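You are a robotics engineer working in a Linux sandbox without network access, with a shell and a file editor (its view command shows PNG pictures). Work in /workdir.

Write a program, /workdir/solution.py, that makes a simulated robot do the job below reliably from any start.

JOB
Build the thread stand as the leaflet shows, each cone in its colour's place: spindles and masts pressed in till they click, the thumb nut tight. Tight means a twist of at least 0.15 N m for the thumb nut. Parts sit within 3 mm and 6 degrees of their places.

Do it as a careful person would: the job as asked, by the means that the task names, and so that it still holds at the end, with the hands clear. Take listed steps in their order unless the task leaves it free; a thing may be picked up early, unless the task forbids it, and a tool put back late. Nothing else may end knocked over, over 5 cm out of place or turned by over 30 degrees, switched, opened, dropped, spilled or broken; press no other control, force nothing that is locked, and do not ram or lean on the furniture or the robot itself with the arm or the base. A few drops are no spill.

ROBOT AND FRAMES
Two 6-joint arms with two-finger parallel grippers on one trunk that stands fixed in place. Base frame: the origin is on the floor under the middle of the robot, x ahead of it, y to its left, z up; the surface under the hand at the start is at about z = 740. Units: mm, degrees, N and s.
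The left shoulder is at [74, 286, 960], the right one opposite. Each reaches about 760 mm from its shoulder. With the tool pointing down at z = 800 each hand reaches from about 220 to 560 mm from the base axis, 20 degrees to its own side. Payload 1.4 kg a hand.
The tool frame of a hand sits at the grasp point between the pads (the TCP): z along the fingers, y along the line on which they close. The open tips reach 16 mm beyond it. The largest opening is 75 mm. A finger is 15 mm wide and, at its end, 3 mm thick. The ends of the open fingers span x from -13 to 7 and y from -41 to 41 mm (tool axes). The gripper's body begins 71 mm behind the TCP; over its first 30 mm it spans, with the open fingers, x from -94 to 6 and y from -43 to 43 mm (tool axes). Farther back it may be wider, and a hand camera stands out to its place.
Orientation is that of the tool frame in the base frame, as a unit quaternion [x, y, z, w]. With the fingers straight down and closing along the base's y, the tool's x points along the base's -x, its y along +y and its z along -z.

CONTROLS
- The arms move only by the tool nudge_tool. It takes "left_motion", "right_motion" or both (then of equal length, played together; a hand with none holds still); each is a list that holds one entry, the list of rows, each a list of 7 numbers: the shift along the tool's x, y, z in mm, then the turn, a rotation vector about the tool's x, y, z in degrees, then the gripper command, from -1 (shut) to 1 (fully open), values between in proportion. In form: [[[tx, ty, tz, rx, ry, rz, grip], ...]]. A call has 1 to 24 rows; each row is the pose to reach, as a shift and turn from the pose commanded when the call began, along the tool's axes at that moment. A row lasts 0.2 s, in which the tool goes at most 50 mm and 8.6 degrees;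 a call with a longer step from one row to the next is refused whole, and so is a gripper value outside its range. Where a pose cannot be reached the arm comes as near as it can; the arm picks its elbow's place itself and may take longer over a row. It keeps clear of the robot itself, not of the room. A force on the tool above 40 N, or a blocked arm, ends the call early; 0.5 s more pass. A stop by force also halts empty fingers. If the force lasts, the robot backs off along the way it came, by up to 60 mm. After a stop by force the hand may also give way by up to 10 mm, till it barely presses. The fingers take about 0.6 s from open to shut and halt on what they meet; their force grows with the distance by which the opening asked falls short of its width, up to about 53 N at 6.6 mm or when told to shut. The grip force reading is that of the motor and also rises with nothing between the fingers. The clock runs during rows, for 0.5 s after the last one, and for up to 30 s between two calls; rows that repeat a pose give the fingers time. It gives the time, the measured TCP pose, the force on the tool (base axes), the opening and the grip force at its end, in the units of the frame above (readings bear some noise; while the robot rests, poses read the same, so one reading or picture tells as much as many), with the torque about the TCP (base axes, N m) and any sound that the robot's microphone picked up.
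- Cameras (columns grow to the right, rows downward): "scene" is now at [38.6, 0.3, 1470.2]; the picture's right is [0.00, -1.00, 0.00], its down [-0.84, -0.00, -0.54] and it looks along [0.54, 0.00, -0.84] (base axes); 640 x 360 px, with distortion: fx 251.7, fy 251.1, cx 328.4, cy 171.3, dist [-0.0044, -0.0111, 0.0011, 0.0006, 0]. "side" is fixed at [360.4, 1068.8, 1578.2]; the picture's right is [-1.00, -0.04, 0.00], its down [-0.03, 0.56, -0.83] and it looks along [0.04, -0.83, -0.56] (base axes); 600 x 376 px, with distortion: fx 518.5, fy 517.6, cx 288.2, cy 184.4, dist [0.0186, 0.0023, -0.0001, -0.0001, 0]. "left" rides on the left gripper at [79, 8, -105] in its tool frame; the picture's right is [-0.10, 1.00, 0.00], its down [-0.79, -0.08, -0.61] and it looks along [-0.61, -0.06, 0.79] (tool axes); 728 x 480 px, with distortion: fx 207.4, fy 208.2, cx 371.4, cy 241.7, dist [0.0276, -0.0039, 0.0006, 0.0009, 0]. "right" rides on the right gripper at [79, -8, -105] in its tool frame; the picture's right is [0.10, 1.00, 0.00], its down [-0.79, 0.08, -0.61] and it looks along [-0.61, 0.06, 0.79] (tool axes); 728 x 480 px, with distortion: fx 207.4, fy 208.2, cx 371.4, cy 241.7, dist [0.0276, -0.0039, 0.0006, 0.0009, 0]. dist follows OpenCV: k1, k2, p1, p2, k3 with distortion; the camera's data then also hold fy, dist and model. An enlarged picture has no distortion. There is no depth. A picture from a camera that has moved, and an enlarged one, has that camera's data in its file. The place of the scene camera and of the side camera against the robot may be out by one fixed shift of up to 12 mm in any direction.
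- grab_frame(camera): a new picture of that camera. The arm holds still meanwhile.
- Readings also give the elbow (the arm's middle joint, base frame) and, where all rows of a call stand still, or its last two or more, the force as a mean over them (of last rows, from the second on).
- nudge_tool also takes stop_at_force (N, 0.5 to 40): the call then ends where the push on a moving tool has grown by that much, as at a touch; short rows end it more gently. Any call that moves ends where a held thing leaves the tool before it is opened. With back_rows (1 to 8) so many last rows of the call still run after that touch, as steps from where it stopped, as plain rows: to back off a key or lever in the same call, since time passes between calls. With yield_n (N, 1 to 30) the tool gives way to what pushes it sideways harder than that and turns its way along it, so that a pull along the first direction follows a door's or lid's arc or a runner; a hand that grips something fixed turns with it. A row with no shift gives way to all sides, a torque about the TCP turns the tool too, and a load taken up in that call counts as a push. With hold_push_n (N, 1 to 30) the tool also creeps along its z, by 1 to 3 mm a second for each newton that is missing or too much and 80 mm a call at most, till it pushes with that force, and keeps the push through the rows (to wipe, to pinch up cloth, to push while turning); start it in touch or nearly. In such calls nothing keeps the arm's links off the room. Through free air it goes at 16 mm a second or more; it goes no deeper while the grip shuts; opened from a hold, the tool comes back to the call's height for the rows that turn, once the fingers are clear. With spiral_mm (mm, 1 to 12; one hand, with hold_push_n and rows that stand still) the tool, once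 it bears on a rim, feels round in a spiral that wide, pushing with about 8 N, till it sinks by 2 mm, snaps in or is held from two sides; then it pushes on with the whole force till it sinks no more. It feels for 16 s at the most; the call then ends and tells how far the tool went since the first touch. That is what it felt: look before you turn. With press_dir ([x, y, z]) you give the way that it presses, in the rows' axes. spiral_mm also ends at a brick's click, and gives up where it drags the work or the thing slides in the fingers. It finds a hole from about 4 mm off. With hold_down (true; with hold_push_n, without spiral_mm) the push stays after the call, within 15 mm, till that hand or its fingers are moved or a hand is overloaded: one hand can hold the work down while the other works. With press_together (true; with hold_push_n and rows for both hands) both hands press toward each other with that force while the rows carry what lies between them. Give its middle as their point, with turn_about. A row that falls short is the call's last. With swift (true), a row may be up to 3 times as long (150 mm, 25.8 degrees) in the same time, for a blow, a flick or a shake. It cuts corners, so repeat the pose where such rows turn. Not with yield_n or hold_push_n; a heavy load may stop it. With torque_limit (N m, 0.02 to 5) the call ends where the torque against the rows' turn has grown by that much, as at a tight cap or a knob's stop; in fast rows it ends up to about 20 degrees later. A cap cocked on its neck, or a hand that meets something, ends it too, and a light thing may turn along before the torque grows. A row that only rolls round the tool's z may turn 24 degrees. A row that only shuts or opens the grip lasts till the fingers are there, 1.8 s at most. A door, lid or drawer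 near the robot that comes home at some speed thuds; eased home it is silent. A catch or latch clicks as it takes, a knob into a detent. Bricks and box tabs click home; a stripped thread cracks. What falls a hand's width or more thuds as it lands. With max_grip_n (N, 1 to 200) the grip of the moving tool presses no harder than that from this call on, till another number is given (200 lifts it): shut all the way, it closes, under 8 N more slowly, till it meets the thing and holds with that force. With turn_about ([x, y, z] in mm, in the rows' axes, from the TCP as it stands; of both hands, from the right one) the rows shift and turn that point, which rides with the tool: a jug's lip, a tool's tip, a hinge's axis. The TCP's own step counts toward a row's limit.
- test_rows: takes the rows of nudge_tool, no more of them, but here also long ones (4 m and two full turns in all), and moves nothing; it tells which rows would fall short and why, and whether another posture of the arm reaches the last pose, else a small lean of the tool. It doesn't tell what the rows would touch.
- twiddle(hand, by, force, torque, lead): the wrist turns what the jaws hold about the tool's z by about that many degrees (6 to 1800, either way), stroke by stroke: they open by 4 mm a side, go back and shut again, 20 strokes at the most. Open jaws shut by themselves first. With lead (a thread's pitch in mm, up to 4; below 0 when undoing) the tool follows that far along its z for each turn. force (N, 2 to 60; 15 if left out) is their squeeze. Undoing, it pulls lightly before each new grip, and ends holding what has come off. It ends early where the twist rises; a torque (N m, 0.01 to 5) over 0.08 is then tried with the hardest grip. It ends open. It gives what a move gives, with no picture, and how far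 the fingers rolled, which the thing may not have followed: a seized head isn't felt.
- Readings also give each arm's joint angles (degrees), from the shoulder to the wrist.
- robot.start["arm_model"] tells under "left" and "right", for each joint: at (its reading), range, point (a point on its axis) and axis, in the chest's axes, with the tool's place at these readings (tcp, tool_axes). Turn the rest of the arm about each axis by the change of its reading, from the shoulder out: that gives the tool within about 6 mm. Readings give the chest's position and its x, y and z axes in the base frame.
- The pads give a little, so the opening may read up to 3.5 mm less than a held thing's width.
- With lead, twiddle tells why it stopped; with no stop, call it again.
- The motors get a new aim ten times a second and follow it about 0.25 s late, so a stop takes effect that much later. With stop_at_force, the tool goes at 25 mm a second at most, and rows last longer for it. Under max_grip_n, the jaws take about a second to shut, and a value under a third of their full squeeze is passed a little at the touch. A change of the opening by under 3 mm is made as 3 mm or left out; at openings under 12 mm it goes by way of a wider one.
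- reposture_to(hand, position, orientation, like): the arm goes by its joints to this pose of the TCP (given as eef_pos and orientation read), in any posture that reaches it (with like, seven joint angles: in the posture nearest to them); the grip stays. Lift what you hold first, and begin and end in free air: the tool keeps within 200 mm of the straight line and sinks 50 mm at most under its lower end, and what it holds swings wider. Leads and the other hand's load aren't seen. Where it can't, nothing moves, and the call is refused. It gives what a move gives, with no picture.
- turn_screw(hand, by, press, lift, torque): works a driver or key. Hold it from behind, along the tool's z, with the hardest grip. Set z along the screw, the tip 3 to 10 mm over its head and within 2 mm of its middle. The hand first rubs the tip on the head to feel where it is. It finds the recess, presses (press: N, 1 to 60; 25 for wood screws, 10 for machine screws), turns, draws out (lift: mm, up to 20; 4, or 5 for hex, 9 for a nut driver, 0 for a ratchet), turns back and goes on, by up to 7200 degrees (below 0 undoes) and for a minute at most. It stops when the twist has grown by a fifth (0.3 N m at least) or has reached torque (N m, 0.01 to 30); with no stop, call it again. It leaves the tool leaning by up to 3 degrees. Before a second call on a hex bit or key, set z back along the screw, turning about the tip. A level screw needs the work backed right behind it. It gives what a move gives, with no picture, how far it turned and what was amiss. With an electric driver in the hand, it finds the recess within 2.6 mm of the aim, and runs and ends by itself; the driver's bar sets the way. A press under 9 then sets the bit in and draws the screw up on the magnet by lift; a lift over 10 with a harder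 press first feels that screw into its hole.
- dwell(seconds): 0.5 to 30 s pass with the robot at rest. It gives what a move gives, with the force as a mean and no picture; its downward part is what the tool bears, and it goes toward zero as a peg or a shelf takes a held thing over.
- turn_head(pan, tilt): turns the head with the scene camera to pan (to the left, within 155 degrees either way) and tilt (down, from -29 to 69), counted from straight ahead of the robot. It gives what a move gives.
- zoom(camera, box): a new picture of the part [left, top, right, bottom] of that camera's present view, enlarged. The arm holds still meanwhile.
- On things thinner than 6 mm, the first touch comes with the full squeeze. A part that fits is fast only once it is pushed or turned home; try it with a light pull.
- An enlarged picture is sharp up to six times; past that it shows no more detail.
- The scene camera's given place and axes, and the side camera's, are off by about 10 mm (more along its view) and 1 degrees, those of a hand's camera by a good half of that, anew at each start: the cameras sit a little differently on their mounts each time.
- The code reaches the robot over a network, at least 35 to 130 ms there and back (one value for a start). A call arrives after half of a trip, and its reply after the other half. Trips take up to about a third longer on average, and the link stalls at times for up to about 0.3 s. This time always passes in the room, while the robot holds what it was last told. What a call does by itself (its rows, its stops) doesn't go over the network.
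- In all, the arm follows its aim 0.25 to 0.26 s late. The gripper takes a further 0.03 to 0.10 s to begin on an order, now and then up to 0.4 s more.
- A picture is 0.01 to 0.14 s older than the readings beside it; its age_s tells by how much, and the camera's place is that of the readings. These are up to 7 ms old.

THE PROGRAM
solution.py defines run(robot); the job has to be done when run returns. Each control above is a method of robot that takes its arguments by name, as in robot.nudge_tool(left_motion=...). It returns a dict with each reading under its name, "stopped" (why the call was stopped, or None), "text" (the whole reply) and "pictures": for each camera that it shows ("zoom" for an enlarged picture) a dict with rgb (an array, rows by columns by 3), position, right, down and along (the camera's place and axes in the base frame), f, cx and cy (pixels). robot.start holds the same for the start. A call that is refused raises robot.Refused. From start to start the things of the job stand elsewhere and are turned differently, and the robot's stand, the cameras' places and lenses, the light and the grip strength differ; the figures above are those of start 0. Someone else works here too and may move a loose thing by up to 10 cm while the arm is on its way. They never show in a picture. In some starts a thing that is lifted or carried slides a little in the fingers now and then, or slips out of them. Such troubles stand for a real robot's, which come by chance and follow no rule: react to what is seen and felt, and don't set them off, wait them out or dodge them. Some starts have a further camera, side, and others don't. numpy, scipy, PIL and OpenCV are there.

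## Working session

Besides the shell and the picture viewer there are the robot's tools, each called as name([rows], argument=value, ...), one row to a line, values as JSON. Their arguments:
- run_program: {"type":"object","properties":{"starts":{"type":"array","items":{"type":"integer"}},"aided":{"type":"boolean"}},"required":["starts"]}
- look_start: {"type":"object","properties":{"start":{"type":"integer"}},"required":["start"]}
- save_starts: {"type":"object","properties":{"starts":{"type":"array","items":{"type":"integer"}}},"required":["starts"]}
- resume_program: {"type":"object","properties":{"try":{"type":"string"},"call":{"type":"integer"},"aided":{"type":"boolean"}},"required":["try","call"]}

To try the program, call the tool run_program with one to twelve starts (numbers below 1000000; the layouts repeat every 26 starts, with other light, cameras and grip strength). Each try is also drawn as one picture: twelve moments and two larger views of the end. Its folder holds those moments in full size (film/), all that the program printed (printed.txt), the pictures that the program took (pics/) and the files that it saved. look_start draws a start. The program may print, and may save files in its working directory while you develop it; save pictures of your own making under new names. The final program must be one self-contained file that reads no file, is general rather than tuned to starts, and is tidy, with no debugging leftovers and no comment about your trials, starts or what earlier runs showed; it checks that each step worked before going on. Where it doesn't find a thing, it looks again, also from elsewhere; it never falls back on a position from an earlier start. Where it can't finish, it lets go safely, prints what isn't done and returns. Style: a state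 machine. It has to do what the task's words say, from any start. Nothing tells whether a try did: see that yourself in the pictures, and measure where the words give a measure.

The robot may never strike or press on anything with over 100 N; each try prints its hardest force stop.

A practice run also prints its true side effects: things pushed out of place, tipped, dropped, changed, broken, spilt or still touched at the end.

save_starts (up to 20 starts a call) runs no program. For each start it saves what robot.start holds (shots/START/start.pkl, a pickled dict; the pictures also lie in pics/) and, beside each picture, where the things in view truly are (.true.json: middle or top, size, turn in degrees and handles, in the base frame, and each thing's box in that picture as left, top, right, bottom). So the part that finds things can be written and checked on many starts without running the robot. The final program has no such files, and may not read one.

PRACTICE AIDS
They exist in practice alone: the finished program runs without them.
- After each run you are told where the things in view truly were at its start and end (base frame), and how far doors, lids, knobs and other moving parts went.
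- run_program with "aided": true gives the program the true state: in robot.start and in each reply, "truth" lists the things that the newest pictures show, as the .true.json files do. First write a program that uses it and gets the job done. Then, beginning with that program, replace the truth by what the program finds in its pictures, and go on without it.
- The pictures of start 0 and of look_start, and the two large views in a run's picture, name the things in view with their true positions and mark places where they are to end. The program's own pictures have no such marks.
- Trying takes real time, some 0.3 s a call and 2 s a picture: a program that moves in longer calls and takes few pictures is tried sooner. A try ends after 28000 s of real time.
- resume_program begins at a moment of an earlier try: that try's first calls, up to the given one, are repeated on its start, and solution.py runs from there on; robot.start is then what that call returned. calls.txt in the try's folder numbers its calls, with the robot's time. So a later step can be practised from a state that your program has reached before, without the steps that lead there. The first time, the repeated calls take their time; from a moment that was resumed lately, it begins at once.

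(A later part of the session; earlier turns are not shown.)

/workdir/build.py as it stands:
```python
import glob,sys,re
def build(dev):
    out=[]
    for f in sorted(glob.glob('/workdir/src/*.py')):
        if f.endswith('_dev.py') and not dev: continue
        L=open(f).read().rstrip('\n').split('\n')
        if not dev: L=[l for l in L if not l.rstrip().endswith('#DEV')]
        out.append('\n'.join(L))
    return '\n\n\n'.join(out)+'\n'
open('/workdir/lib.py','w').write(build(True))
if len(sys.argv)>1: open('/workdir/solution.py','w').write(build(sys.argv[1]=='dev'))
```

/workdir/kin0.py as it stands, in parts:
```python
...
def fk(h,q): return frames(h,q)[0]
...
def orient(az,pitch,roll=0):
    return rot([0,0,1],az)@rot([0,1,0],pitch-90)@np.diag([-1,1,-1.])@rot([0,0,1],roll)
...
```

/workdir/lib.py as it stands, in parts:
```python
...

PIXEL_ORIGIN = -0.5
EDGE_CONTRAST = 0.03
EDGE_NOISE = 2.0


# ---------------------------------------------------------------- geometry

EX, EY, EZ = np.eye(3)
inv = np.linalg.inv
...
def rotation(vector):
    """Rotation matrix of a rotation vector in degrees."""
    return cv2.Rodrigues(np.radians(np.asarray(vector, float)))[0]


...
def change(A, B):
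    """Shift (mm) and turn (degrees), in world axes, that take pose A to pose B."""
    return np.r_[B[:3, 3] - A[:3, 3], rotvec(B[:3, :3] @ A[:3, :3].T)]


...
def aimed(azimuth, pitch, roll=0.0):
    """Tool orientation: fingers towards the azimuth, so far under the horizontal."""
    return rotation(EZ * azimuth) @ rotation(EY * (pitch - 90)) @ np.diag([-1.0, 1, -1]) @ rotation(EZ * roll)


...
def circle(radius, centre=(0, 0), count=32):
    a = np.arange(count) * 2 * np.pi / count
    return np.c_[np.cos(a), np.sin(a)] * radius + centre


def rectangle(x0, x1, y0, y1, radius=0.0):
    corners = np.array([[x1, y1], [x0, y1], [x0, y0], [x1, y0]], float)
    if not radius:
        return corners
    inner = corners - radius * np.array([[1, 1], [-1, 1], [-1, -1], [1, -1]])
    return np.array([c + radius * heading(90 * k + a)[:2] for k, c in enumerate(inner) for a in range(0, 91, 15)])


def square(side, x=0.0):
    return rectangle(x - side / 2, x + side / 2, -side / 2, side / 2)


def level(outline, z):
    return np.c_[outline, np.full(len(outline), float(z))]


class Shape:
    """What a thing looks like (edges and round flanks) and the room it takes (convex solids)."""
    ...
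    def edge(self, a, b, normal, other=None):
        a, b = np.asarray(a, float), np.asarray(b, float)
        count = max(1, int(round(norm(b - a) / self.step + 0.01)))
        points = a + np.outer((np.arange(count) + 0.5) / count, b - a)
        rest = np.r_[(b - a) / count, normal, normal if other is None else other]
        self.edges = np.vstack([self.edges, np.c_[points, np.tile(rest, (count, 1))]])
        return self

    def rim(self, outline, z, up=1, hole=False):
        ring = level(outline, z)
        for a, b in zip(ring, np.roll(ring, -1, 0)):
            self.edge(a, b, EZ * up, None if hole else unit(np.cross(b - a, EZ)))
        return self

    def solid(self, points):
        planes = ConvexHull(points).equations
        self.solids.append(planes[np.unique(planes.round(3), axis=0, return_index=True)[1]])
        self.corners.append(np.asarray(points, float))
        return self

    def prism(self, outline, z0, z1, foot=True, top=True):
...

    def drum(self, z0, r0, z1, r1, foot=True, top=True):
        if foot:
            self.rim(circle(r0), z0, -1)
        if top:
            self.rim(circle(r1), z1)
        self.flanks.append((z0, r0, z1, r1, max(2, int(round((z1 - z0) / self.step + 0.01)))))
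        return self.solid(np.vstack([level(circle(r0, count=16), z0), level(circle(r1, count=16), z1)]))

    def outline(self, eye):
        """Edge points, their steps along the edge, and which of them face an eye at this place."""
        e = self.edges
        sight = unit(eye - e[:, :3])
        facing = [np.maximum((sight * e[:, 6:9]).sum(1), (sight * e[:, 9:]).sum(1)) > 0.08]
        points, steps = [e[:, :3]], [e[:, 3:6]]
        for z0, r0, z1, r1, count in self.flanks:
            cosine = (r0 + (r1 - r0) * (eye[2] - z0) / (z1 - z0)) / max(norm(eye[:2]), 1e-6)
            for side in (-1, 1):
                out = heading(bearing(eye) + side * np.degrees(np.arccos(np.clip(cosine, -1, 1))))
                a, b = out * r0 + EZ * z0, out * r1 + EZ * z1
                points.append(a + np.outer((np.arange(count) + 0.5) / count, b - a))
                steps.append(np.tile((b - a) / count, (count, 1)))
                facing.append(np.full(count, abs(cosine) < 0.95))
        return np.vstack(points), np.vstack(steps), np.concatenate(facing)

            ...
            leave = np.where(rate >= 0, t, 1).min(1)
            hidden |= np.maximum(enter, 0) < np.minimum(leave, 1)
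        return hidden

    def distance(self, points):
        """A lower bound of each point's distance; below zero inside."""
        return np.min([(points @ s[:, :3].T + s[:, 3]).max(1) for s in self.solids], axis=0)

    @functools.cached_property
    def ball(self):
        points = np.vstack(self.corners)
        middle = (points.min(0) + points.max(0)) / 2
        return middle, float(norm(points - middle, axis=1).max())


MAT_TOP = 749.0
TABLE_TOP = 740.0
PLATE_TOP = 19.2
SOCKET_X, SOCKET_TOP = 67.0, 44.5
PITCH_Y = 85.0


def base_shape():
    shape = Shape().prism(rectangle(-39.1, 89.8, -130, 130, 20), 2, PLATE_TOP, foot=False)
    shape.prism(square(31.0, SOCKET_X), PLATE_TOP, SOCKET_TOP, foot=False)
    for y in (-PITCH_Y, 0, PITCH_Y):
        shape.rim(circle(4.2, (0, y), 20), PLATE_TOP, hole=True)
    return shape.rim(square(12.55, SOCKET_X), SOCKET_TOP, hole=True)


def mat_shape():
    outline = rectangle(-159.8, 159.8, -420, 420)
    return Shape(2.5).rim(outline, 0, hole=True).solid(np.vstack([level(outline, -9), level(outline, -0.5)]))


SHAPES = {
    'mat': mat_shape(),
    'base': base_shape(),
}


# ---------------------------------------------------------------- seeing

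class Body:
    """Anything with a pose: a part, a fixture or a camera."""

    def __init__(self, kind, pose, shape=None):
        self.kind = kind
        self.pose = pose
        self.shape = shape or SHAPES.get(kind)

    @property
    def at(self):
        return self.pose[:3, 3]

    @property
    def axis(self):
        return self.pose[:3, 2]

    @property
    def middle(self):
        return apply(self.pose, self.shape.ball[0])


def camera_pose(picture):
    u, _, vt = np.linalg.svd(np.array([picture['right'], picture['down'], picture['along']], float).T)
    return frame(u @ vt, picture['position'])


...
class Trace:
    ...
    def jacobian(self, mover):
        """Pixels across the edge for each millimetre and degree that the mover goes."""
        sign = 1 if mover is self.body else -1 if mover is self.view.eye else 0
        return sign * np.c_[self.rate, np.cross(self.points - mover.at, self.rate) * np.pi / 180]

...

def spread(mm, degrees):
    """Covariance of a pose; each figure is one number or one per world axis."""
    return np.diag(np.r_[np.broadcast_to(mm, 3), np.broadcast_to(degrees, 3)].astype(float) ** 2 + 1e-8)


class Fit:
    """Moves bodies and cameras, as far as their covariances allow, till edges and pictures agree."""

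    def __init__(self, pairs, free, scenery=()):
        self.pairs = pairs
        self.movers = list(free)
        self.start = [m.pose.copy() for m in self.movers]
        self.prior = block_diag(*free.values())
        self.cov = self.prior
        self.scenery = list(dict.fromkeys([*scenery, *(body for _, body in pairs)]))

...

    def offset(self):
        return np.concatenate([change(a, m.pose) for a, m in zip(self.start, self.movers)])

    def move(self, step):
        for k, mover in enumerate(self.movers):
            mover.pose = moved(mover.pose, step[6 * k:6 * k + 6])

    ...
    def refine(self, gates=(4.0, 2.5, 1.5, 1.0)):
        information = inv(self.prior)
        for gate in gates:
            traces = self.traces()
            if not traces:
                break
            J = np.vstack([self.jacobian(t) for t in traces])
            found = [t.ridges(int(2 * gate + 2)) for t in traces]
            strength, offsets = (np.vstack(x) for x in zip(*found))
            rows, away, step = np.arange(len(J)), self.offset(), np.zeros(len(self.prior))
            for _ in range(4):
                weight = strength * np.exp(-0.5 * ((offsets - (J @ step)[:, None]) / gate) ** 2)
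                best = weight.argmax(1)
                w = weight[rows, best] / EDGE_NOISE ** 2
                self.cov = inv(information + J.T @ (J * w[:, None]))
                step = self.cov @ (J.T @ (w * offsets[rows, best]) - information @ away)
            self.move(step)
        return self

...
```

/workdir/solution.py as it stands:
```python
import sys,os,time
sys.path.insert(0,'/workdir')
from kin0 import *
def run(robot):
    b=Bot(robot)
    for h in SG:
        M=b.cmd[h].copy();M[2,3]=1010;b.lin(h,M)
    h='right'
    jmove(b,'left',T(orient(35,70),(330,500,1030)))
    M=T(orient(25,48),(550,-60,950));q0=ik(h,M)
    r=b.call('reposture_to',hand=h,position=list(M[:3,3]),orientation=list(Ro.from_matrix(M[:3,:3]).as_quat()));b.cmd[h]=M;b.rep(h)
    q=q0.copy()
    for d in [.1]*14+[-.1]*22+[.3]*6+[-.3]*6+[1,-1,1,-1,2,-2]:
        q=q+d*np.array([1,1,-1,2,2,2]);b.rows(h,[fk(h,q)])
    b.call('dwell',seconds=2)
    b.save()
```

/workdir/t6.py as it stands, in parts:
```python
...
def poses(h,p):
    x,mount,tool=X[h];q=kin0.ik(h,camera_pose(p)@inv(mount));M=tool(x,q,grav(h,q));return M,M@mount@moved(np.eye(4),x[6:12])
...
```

View /workdir/tmp/m.png

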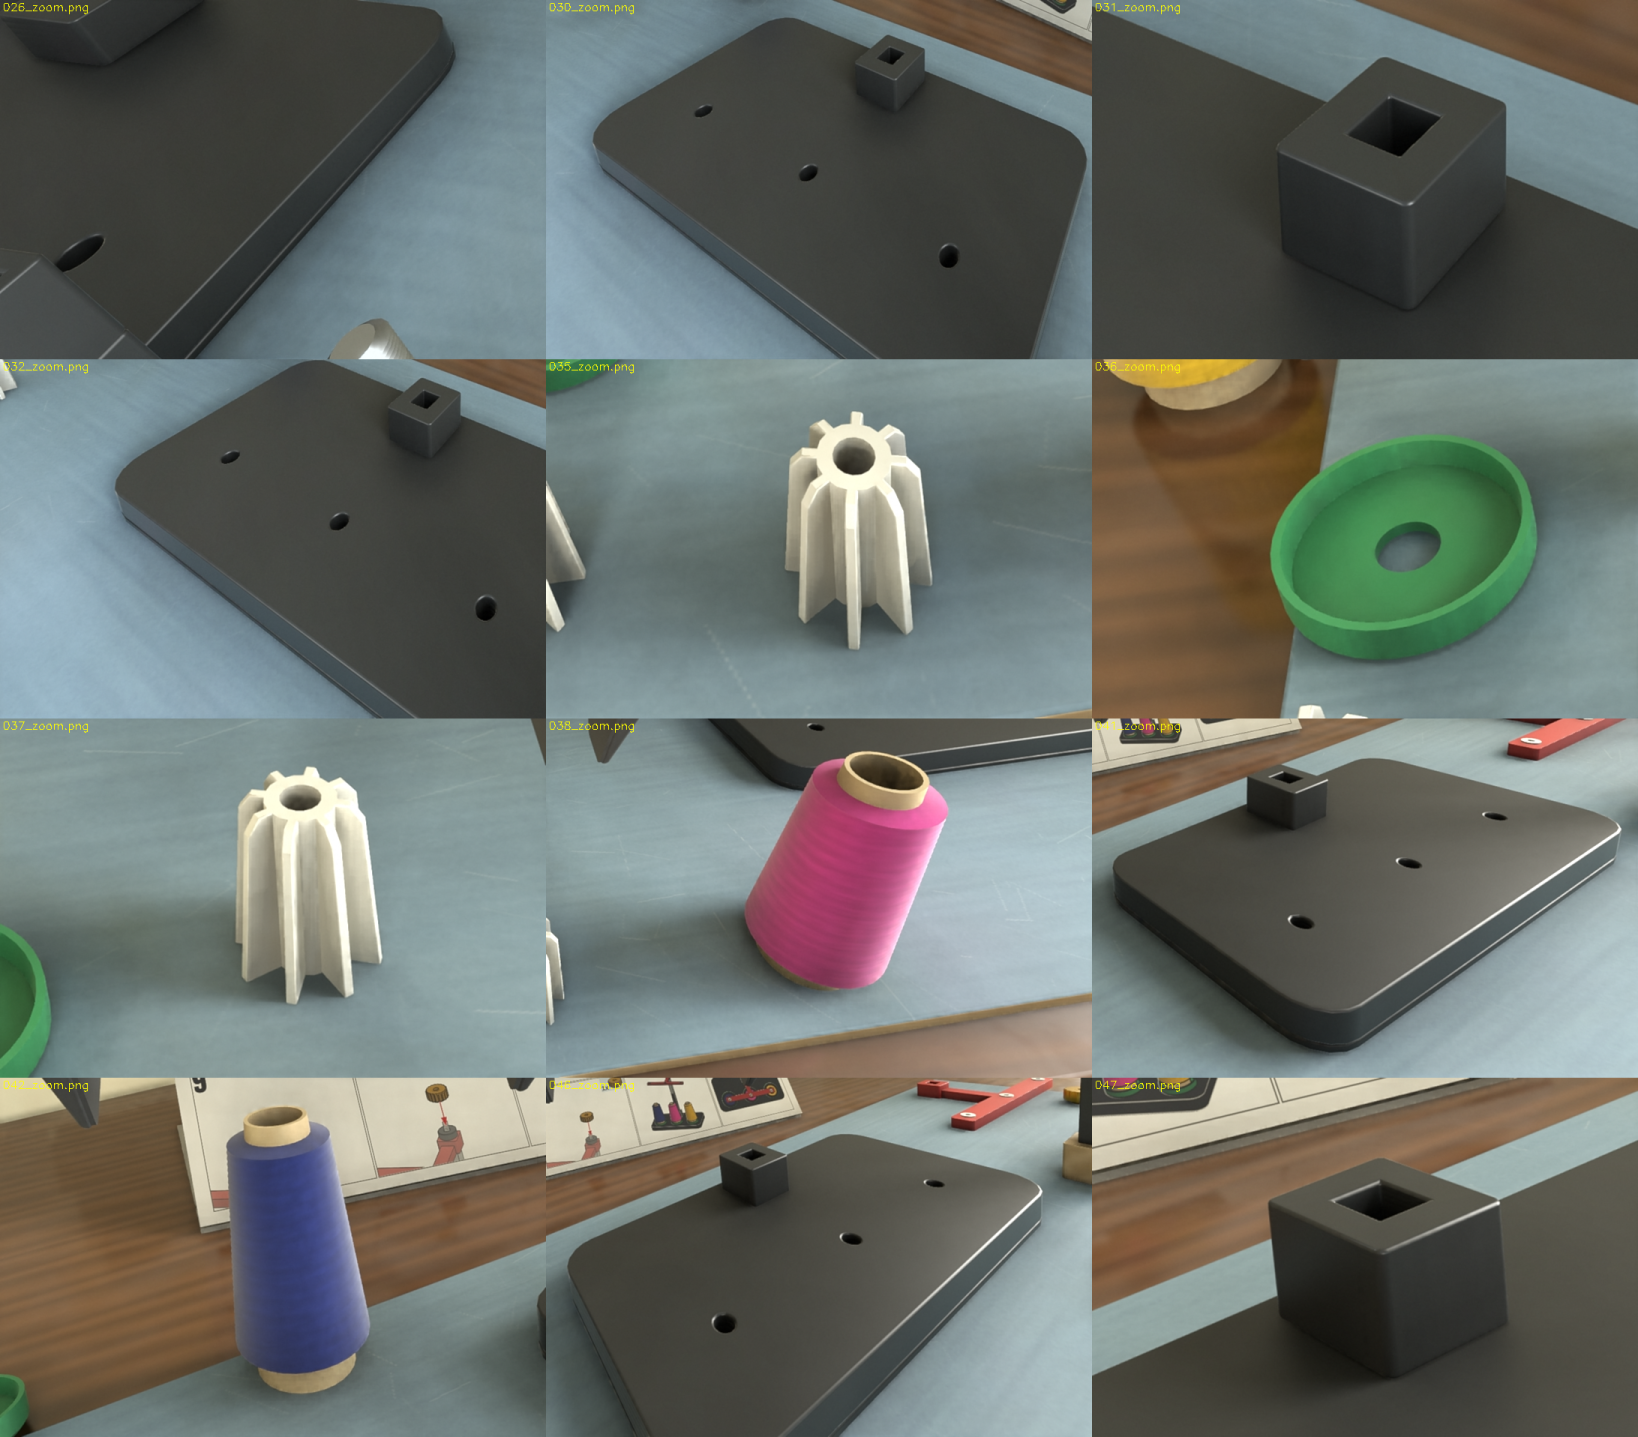

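```bash
cd /workdir && cat > src/00_head.py <<'E'
"""Builds the thread stand as its leaflet shows."""

import functools
import itertools

import cv2
import numpy as np
from scipy.linalg import block_diag
from scipy.sparse.csgraph import dijkstra
from scipy.spatial import ConvexHull
from scipy.spatial.transform import Rotation


class Setback(Exception):
    """A step did not work out; the state machine decides what to try next."""
E
cat > src/10_math.py <<'E'
# ---------------------------------------------------------------- geometry

EX, EY, EZ = np.eye(3)
inv = np.linalg.inv
norm = np.linalg.norm


def unit(v):
    v = np.asarray(v, float)
    return v / np.maximum(norm(v, axis=-1, keepdims=True), 1e-9)


def rotation(vector):
    """Rotation matrix of a rotation vector in degrees."""
    return cv2.Rodrigues(np.radians(np.asarray(vector, float)))[0]


def rotvec(R):
    return Rotation.from_matrix(R).as_rotvec(degrees=True)


def about(k, degrees):
    """Rotation matrices about the k-th axis."""
    a = np.radians(degrees)
    i, j = (k + 1) % 3, (k + 2) % 3
    R = np.zeros(np.shape(a) + (3, 3))
    R[..., k, k] = 1
    R[..., i, i] = R[..., j, j] = np.cos(a)
    R[..., j, i] = np.sin(a)
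    R[..., i, j] = -np.sin(a)
    return R


def frame(R=np.eye(3), p=(0, 0, 0)):
    M = np.zeros(np.broadcast_shapes(np.shape(R)[:-2], np.shape(p)[:-1]) + (4, 4))
    M[..., :3, :3], M[..., :3, 3], M[..., 3, 3] = R, p, 1
    return M


def shift(x=0.0, y=0.0, z=0.0):
    return frame(p=(x, y, z))


def spin(degrees):
    return frame(about(2, degrees))


def apply(M, points):
    """Points carried by a pose, or by each of several poses."""
    points = np.asarray(points, float)
    if points.ndim == 1:
        return M[..., :3, :3] @ points + M[..., :3, 3]
    return points @ np.swapaxes(M[..., :3, :3], -1, -2) + M[..., None, :3, 3]


def change(A, B):
    """Shift (mm) and turn (degrees), in world axes, that take pose A to pose B."""
    turn = rotvec(B[..., :3, :3] @ np.swapaxes(A[..., :3, :3], -1, -2))
    return np.concatenate([B[..., :3, 3] - A[..., :3, 3], turn], -1)


def moved(A, d):
    d = np.asarray(d, float)
    R = rotation(d[3:]) @ A[:3, :3] if len(d) > 3 else A[..., :3, :3]
    return frame(R, A[..., :3, 3] + d[:3])


def turned(A, vector, pivot):
    """Pose A after a turn about a point."""
    R = rotation(vector)
    return frame(R, pivot - R @ pivot) @ A


def between(A, B, count):
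    """Evenly spaced poses after A, ending with B."""
    d = change(A, B)
    return np.array([moved(A, d * (k + 1) / count) for k in range(count)])


def angle(a, b):
    return np.degrees(np.arccos(np.clip((unit(a) * unit(b)).sum(-1), -1, 1)))


def bearing(v):
    return np.degrees(np.arctan2(v[..., 1], v[..., 0]))


def heading(degrees):
    return about(2, degrees)[..., 0]


def wrap(degrees, period=360.0):
    return (degrees + period / 2) % period - period / 2


def swing(a, b):
    """The rotation vector of the smallest turn from direction a to direction b."""
    axis = np.cross(a, b)
    return unit(axis if norm(axis) > 1e-6 else np.cross(a, (0.3, 0.9, 0.1))) * angle(a, b)


def aimed(azimuth, pitch, roll=0.0):
    """Tool orientation: fingers towards the azimuth, so far under the horizontal."""
    return about(2, azimuth) @ about(1, np.add(pitch, 90)) @ about(2, roll)


def grid(*axes):
    """Every combination of the given values, one flat array for each."""
    return [a.ravel() for a in np.meshgrid(*[np.atleast_1d(a).astype(float) for a in axes], indexing='ij')]


def spread(mm, degrees):
    """Covariance of a pose; each figure is one number or one per world axis."""
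    return np.diag(np.r_[np.broadcast_to(mm, 3), np.broadcast_to(degrees, 3)].astype(float) ** 2 + 1e-8)
E
python3 - <<'E'
import re
s=open('/workdir/src/20_shape.py').read()
s=s.replace('''    def outline(self, eye):''','''    def wall(self, z0, z1, inner, outer):
        """A ring whose inside is free."""
        for k in range(12):
            corners = np.vstack([circle(r, count=12)[[k - 1, k]] for r in (inner / 0.966, outer)])
            self.solid(np.vstack([level(corners, z0), level(corners, z1)]))
        return self

    def box(self, x0, x1, y0, y1, z0, z1):
        return self.solid(np.array(list(itertools.product((x0, x1), (y0, y1), (z0, z1)))))

    def outline(self, eye):''')
s=s.replace('''    def drum(self, z0, r0, z1, r1, foot=True, top=True):''','''    def drum(self, z0, r0, z1, r1, foot=True, top=True, full=True):''')
s=s.replace('''        return self.solid(np.vstack([level(circle(r0, count=16), z0), level(circle(r1, count=16), z1)]))''','''        if full:
            self.solid(np.vstack([level(circle(r0, count=16), z0), level(circle(r1, count=16), z1)]))
        return self''')
s+='''
    @functools.cached_property
    def beads(self):
        """Points that fill the shape."""
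        points = [c[:, None] + (c - c[:, None]) * t for c in self.corners for t in np.linspace(0, 0.5, 9)]
        points = np.vstack([p.reshape(-1, 3) for p in points])
        points = points[np.argsort(-norm(points - self.ball[0], axis=1), kind='stable')]
        return points[np.unique(np.floor(points / 14), axis=0, return_index=True)[1]]


class Body:
    """Anything with a pose: a part, a fixture or a camera. It may ride on a parent."""

    def __init__(self, kind, pose, parent=None, shape=None):
        self.kind = kind
        self.parent = parent
        self.local = pose
        self.shape = shape or SHAPES.get(kind)

    @property
    def pose(self):
        return self.parent.pose @ self.local if self.parent else self.local

    @pose.setter
    def pose(self, pose):
        self.local = inv(self.parent.pose) @ pose if self.parent else pose

    @property
    def at(self):
        return self.pose[:3, 3]

    @property
    def axis(self):
        return self.pose[:3, 2]

    @property
    def middle(self):
        return apply(self.pose, self.shape.ball[0])

    def attach(self, parent):
        pose = self.pose
        self.parent = parent
        self.pose = pose

    def rides(self, other):
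        return self is other or (self.parent is not None and self.parent.rides(other))


def clearance(points, radii, bodies, enough=30.0):
    """For each set of balls (sets by balls by 3), the gap to the nearest of the bodies."""
    flat = points.reshape(-1, 3)
    radii = np.broadcast_to(radii, points.shape[:2]).ravel()
    low, high = flat.min(0), flat.max(0)
    gaps = np.full(len(flat), enough)
    for body in bodies:
        middle, reach = body.middle, body.shape.ball[1] + enough
        if norm(middle - np.clip(middle, low, high)) > reach + radii.max():
            continue
        near = np.flatnonzero(((flat - middle) ** 2).sum(1) < (reach + radii) ** 2)
        if len(near):
            found = body.shape.distance(apply(inv(body.pose), flat[near])) - radii[near]
            gaps[near] = np.minimum(gaps[near], found)
    return gaps.reshape(points.shape[:2]).min(1)
'''
open('/workdir/src/20_shape.py','w').write(s)
s=open('/workdir/src/30_vision.py').read()
a=s.index('class Body:');b=s.index('def camera_pose')
s=s[:a].rstrip('\n')+'\n\nPIXEL_ORIGIN = -0.5\nEDGE_CONTRAST = 0.03\nEDGE_NOISE = 2.0\n\n\n'+s[b:]
a=s.index('def spread(');b=s.index('class Fit:')
s=s[:a]+s[b:]
s=s.replace("sign = 1 if mover is self.body else -1 if mover is self.view.eye else 0","sign = int(self.body.rides(mover)) - int(self.view.eye.rides(mover))")
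s=s.replace("        self.start = [m.pose.copy() for m in self.movers]\n","        self.offset = np.zeros(6 * len(self.movers))\n")
s=s.replace('''    def offset(self):
        return np.concatenate([change(a, m.pose) for a, m in zip(self.start, self.movers)])

    def move(self, step):
''','''    def move(self, step):
        self.offset = self.offset + step
''')
s=s.replace("self.offset(), np.zeros","self.offset, np.zeros")
open('/workdir/src/30_vision.py','w').write(s)
E
cat > src/25_parts.py <<'E'
# ---------------------------------------------------------------- the things of the job

TABLE_TOP, MAT_TOP = 740.0, 749.0
MAT_HALF = np.array([159.8, 420.0])
PLATE_TOP, SOCKET_X, SOCKET_TOP, PITCH_Y = 19.2, 67.0, 44.5, 85.0


def mat_shape():
    x, y = MAT_HALF
    return Shape(2.5).rim(rectangle(-x, x, -y, y), 0, hole=True).box(-x, x, -y, y, -9, 0)


def base_shape():
    shape = Shape().prism(rectangle(-39.1, 89.8, -130, 130, 20), 2, PLATE_TOP, foot=False)
    shape.prism(square(31.0, SOCKET_X), PLATE_TOP, SOCKET_TOP, foot=False)
    for y in (-PITCH_Y, 0, PITCH_Y):
        shape.rim(circle(4.2, (0, y), 20), PLATE_TOP, hole=True)
    return shape.rim(square(12.55, SOCKET_X), SOCKET_TOP, hole=True)


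def spindle_shape():
    shape = Shape().drum(0, 3.9, 14, 3.9, False, False).drum(14, 6.8, 17, 6.8)
    return shape.drum(17, 3.9, 95, 3.9, False, False).drum(95, 3.9, 99, 1.7, False)


def dish_shape():
    shape = Shape().drum(0, 29, 11, 29, full=False).wall(3, 11, 26.5, 29)
    shape.rim(circle(26.5), 11, hole=True).rim(circle(7.5), 3, hole=True)
    return shape.solid(np.vstack([level(circle(29, count=16), z) for z in (0, 3)]))


def holder_shape():
    shape = Shape().drum(0, 7.5, 45, 7.5, False, False).rim(circle(4.45, count=20), 45, hole=True)
    profile = np.array([[17.2, 0], [13.6, 40], [9.5, 45]])
    for k in range(8):
        out, side = heading(45 * k), heading(45 * k + 90)
        ridge = np.outer(profile[:, 0], out) + np.outer(profile[:, 1], EZ)
        for way in (-side, side):
            shape.edge(out * 8 + way * 1.2, ridge[0] + way * 1.2, way)
            shape.edge(ridge[0] + way * 1.2, ridge[1] + way * 1.2, way, out)
            shape.edge(ridge[1] + way * 1.2, ridge[2] + way * 1.2, way, unit(out + EZ))
        if k < 4:
            shape.solid(np.vstack([r + way * 1.2 for r in (ridge, ridge * (-1, -1, 1)) for way in (-side, side)]))
    return shape


def cone_shape():
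    shape = Shape().drum(0, 20.3, 8, 19.7, top=False).drum(10, 27, 96, 19.6)
    return shape.drum(98, 12.2, 105, 11.7, False).rim(circle(10.3), 105, hole=True)


def black_shape():
    shape = Shape().prism(square(12), 0, 22.5, top=False).prism(square(18), 22.5, 132)
    return shape.rim(square(12.6), 132, hole=True)


def silver_shape():
    shape = Shape().prism(square(12), 0, 22.5, top=False).prism(square(16), 22.5, 111.7)
    return shape.prism(square(10), 111.7, 127, False, False).drum(128, 2.9, 148, 2.9, False)


def guide_shape():
    shape = Shape().prism(square(23.5), 0, 15.8).rim(square(10.8), 15.8, hole=True)
    shape.prism(rectangle(-76, -58, -97.8, 97.8), 0, 9.8).prism(rectangle(-60, -10, -7.6, 7.6), 0, 9.8)
    for y in (-PITCH_Y, 0, PITCH_Y):
        shape.rim(circle(5.8, (-SOCKET_X, y), 20), 11, hole=True)
    return shape


def leaflet_shape():
    face = np.array([[0, 150, 0], [0, -150, 0], [110, -150, 185], [110, 150, 185]], float)
    shape = Shape(2.5).solid(np.vstack([face, [[200, 150, 0], [200, -150, 0]]]))
    for a, b in zip(face, np.roll(face, -1, 0)):
        shape.edge(a, b, unit(EZ - EX))
    return shape


def finger_shape(side):
    """A finger, with its inner face on y = 0."""
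    tip = [(x, t, 15.6) for x in (-5, 6.3) for t in (0, 2.2)]
    waist = [(x, t, -13) for x in (-30, 6.5) for t in (0, 7)]
    root = [(x, t, z) for x, z in ((-65, -50), (6, -50), (-80, -70), (6, -70)) for t in (0, 24)]
    shape = Shape().solid(np.array(tip + waist) * (1, side, 1)).solid(np.array(waist + root) * (1, side, 1))
    for a, b in (((-4.33, -0.43, 15), (-40.5, 1.38, -25)), ((6.3, 2.09, 14.5), (6.54, 6.82, -12.8)),
                 ((6.54, 6.82, -12.8), (6.04, 23.1, -50)), ((5.3, 0.3, 15.6), (5.3, 2.5, 15.6))):
        shape.edge(np.multiply(a, (1, side, 1)), np.multiply(b, (1, side, 1)), EX)
    return shape


SHAPES = {
    'table': Shape().box(-100, 1200, -1200, 1200, -100, 0),
    'trunk': Shape().box(-200, 170, -420, 420, 600, 915).box(-100, 70, -70, 70, 900, 1600),
    'mat': mat_shape(),
    'leaflet': leaflet_shape(),
    'spindle block': Shape().prism(square(24.7), 0, 17.8),
    'mast block': Shape().prism(square(28.4), 0, 24.5),
    'peg': Shape().drum(0, 7, 8, 7, top=False),
    'base': base_shape(),
    'spindle': spindle_shape(),
    'dish': dish_shape(),
    'holder': holder_shape(),
    'cone': cone_shape(),
    'black mast': black_shape(),
    'silver mast': silver_shape(),
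    'guide': guide_shape(),
    'collar': Shape().drum(0.3, 11, 7.7, 11).rim(circle(3.7, count=20), 8, hole=True),
    'nut': Shape().drum(3.7, 12.3, 14, 12.3).rim(circle(3.2, count=20), 14.2, hole=True),
    'finger': finger_shape(1),
    'thumb': finger_shape(-1),
    'palm': Shape().box(-94, 6, -43, 43, -101, -66).box(-76, -12, -32, 32, -205, -101),
    'lens': Shape().box(-14, 14, -14, 14, -25, 2),
}
E
cat > src/40_kinematics.py <<'E'
# ---------------------------------------------------------------- the arm's geometry

ROOT = np.array([60.0, 300.0, 960.0])
SHOULDER, UPPER_ARM, FOREARM, WRIST = 20.0, 264.0, np.array([245.0, 0, 60.0]), 74.0
TOOL = np.array([44.0, 0, 166.3])
STRAIGHT_ELBOW = np.degrees(np.arctan2(FOREARM[2], FOREARM[0]))
LOWEST = np.array([-100.0, -60, STRAIGHT_ELBOW + 8, -86, 8, -116])
HIGHEST = np.array([100.0, 110, 165, 86, 172, 116])
STIFFNESS = np.array([80.0, 80, 80, 40, 10, 10]) * np.pi / 180
FRICTION_LAG = np.array([0.12, 0.35, 0.15, 0.25, 0.15, 0.15])


def skeleton(side, q):
    """The tool's pose, and a point and the axis of each joint, for joint angles q."""
    q = np.asarray(q, float)
    R1 = about(2, -side * q[..., 0])
    R2 = R1 @ about(1, q[..., 1])
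    R3 = R2 @ about(1, q[..., 2] - 90)
    R4 = R3 @ about(1, q[..., 3] - 90)
    R5 = R4 @ about(0, side * (q[..., 4] - 90))
    R6 = R5 @ about(2, side * q[..., 5]) * (-1, 1, -1)
    root = np.broadcast_to(ROOT * (1, side, 1), R1.shape[:-1])
    shoulder = root + R1[..., 0] * SHOULDER
    elbow = shoulder + R2[..., 2] * UPPER_ARM
    knuckle = elbow + R3 @ FOREARM
    wrist = knuckle - R4[..., 2] * WRIST
    points = np.stack([root, shoulder, elbow, knuckle, wrist, wrist], -2)
    axes = np.stack([-side * R1[..., 2], *[R1[..., 1]] * 3, side * R4[..., 0], side * R5[..., 2]], -2)
    return frame(R6, wrist + R6 @ TOOL), points, axes


def forward(side, q):
    return skeleton(side, q)[0]


def inverse(side, pose):
    """Joint angles for tool poses; not a number where a pose is out of reach."""
    R = pose[..., :3, :3]
    wrist = pose[..., :3, 3] - R @ TOOL - ROOT * (1, side, 1)
    azimuth = bearing(wrist)
    R = about(2, -azimuth) @ R
    q5 = side * np.degrees(np.arcsin(np.clip(R[..., 1, 2], -1, 1)))
    lean = np.arctan2(-R[..., 0, 2], -R[..., 2, 2])
    out = norm(wrist[..., :2], axis=-1) - SHOULDER + WRIST * np.sin(lean)
    up = wrist[..., 2] + WRIST * np.cos(lean)
    fore = norm(FOREARM)
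    cosine = (out ** 2 + up ** 2 - UPPER_ARM ** 2 - fore ** 2) / (2 * UPPER_ARM * fore)
    bend = np.arccos(np.where(np.abs(cosine) <= 1, cosine, np.nan))
    q2 = np.degrees(np.arctan2(out, up) - np.arctan2(fore * np.sin(bend), UPPER_ARM + fore * np.cos(bend)))
    q3 = np.degrees(bend) + STRAIGHT_ELBOW
    q4 = np.degrees(lean) + 180 - q2 - q3
    R = about(0, -side * q5) @ about(1, -np.degrees(lean)) @ R
    q6 = side * bearing(-R[..., 0])
    return np.stack([-side * azimuth, q2, q3, q4, q5 + 90, q6], -1)


def slack(q):
    """Degrees left to the nearest joint limit; below zero where q is not feasible."""
    return np.nan_to_num(np.minimum(q - LOWEST, HIGHEST - q).min(-1), nan=-99.0)


def jacobian(side, q, point):
    """Millimetres (of the point) and degrees in world axes for each degree of each joint."""
    _, points, axes = skeleton(side, q)
    return np.vstack([np.cross(axes, point - points).T * np.pi / 180, axes.T])


class Calibration:
    """Learns from the hand camera's pictures where it truly is for given joint readings."""

    STAND, ZERO, GAIN, SAG, LOCAL, MOUNT = (slice(k, k + 6) for k in range(0, 36, 6))
    PRIOR = np.array([4, 4, 3, 0.4, 0.9, 0.2, 0.6, 1.5, 1.5, 3, 3, 3, 0.15, 0.25, 0.2, 0.2, 0.35, 0.1,
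                      0.01, 0.1, 0.1, 0.3, 0.1, 0.05, 0.06, 0.08, 0.08, 0.12, 0.12, 0.12, 4, 4, 4, 0.45, 0.45, 0.45])
    NOISE = spread(0.2, 0.04)
    MEMORY = 40.0

    def __init__(self, side, mount, q):
        self.side = side
        self.nominal = mount
        self.values = np.zeros(len(self.PRIOR))
        self.cov = np.diag(self.PRIOR ** 2)
        self.last = q

    def stand(self, values):
        root = frame(p=ROOT * (1, self.side, 1))
        return moved(root, values[self.STAND]) @ inv(root)

    def mount(self, values=None):
        return moved(self.nominal, (self.values if values is None else values)[self.MOUNT])

    def error(self, q, values):
        """True less read joint angles."""
        tool, points, axes = skeleton(self.side, q)
        lever = apply(tool, (-40, 0, -110))[..., None, :] - points
        weight = (np.cross(lever, (0, 0, -0.011)) * axes).sum(-1)
        return (values[self.ZERO] + values[self.LOCAL] + values[self.SAG] * weight
                + values[self.GAIN] * np.radians(q - np.array([0, 30, 80, 40, 90, 0])))

    def tool(self, q, values=None):
        values = self.values if values is None else values
        return self.stand(values) @ forward(self.side, q + self.error(q, values))

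    def camera(self, q, values=None):
        return self.tool(q, values) @ self.mount(values)

    def solve(self, pose):
        """The joint readings at which the tool truly has this pose."""
        true = inverse(self.side, inv(self.stand(self.values)) @ pose)
        q = true - self.error(true - self.values[self.ZERO], self.values)
        return np.where(slack(true)[..., None] > -2, q, np.nan)

    def slope(self, q):
        nudges = self.values + np.eye(len(self.values)) * 0.05
        return change(self.camera(q), np.array([self.camera(q, v) for v in nudges])).T / 0.05

    def doubt(self, q):
        """Covariance of the camera's pose; what was learnt locally fades with the way gone since."""
        keep = np.ones(len(self.values))
        keep[self.LOCAL] = np.exp(-norm(q - self.last) / self.MEMORY)
        self.cov = self.cov * np.outer(keep, keep) + np.diag(self.PRIOR ** 2 * (1 - keep ** 2))
        self.last = q
        H = self.slope(q)
        return H @ self.cov @ H.T + self.NOISE

    def learn(self, H, prior, step, posterior):
        gain = self.cov @ H.T @ inv(prior)
        self.values = self.values + gain @ step
        self.cov = self.cov - gain @ (prior - posterior) @ gain.T
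E
python3 build.py && python3 - <<'E'
from lib import *
import kin0,time
rng=np.random.default_rng(0)
q=rng.uniform(LOWEST,HIGHEST,(1000,6));q[:,1]=rng.uniform(0,80,1000);q[:,2]=rng.uniform(30,100,1000)
for s,h in((1,'left'),(-1,'right')):
    M=forward(s,q);print(np.abs(M[:20]-np.array([kin0.fk(h,a) for a in q[:20]])).max(), np.nanpercentile(np.abs(inverse(s,M)-q).max(1),[50,90,100]))
print(np.abs(aimed(20,40,30)-kin0.orient(20,40,30)).max())
for k,s in SHAPES.items(): print(k,len(s.edges),len(s.solids),len(s.beads),end='; ')
E
```

```text
6.821210263296962e-13 [  0.   0. 360.]
6.821210263296962e-13 [  0.   0. 360.]
2.220446049250313e-16
table 0 1 387; trunk 0 2 788; mat 928 1 186; leaflet 412 1 208; spindle block 272 1 8; mast block 324 1 32; peg 32 1 4; base 1074 2 387; spindle 96 4 32; dish 576 13 24; holder 900 5 40; cone 544 3 116; black mast 776 2 40; silver mast 716 4 44; guide 1616 3 42; collar 148 1 4; nut 148 1 8; finger 125 2 52; thumb 125 2 85; palm 0 2 344; lens 0 1 27; 
```

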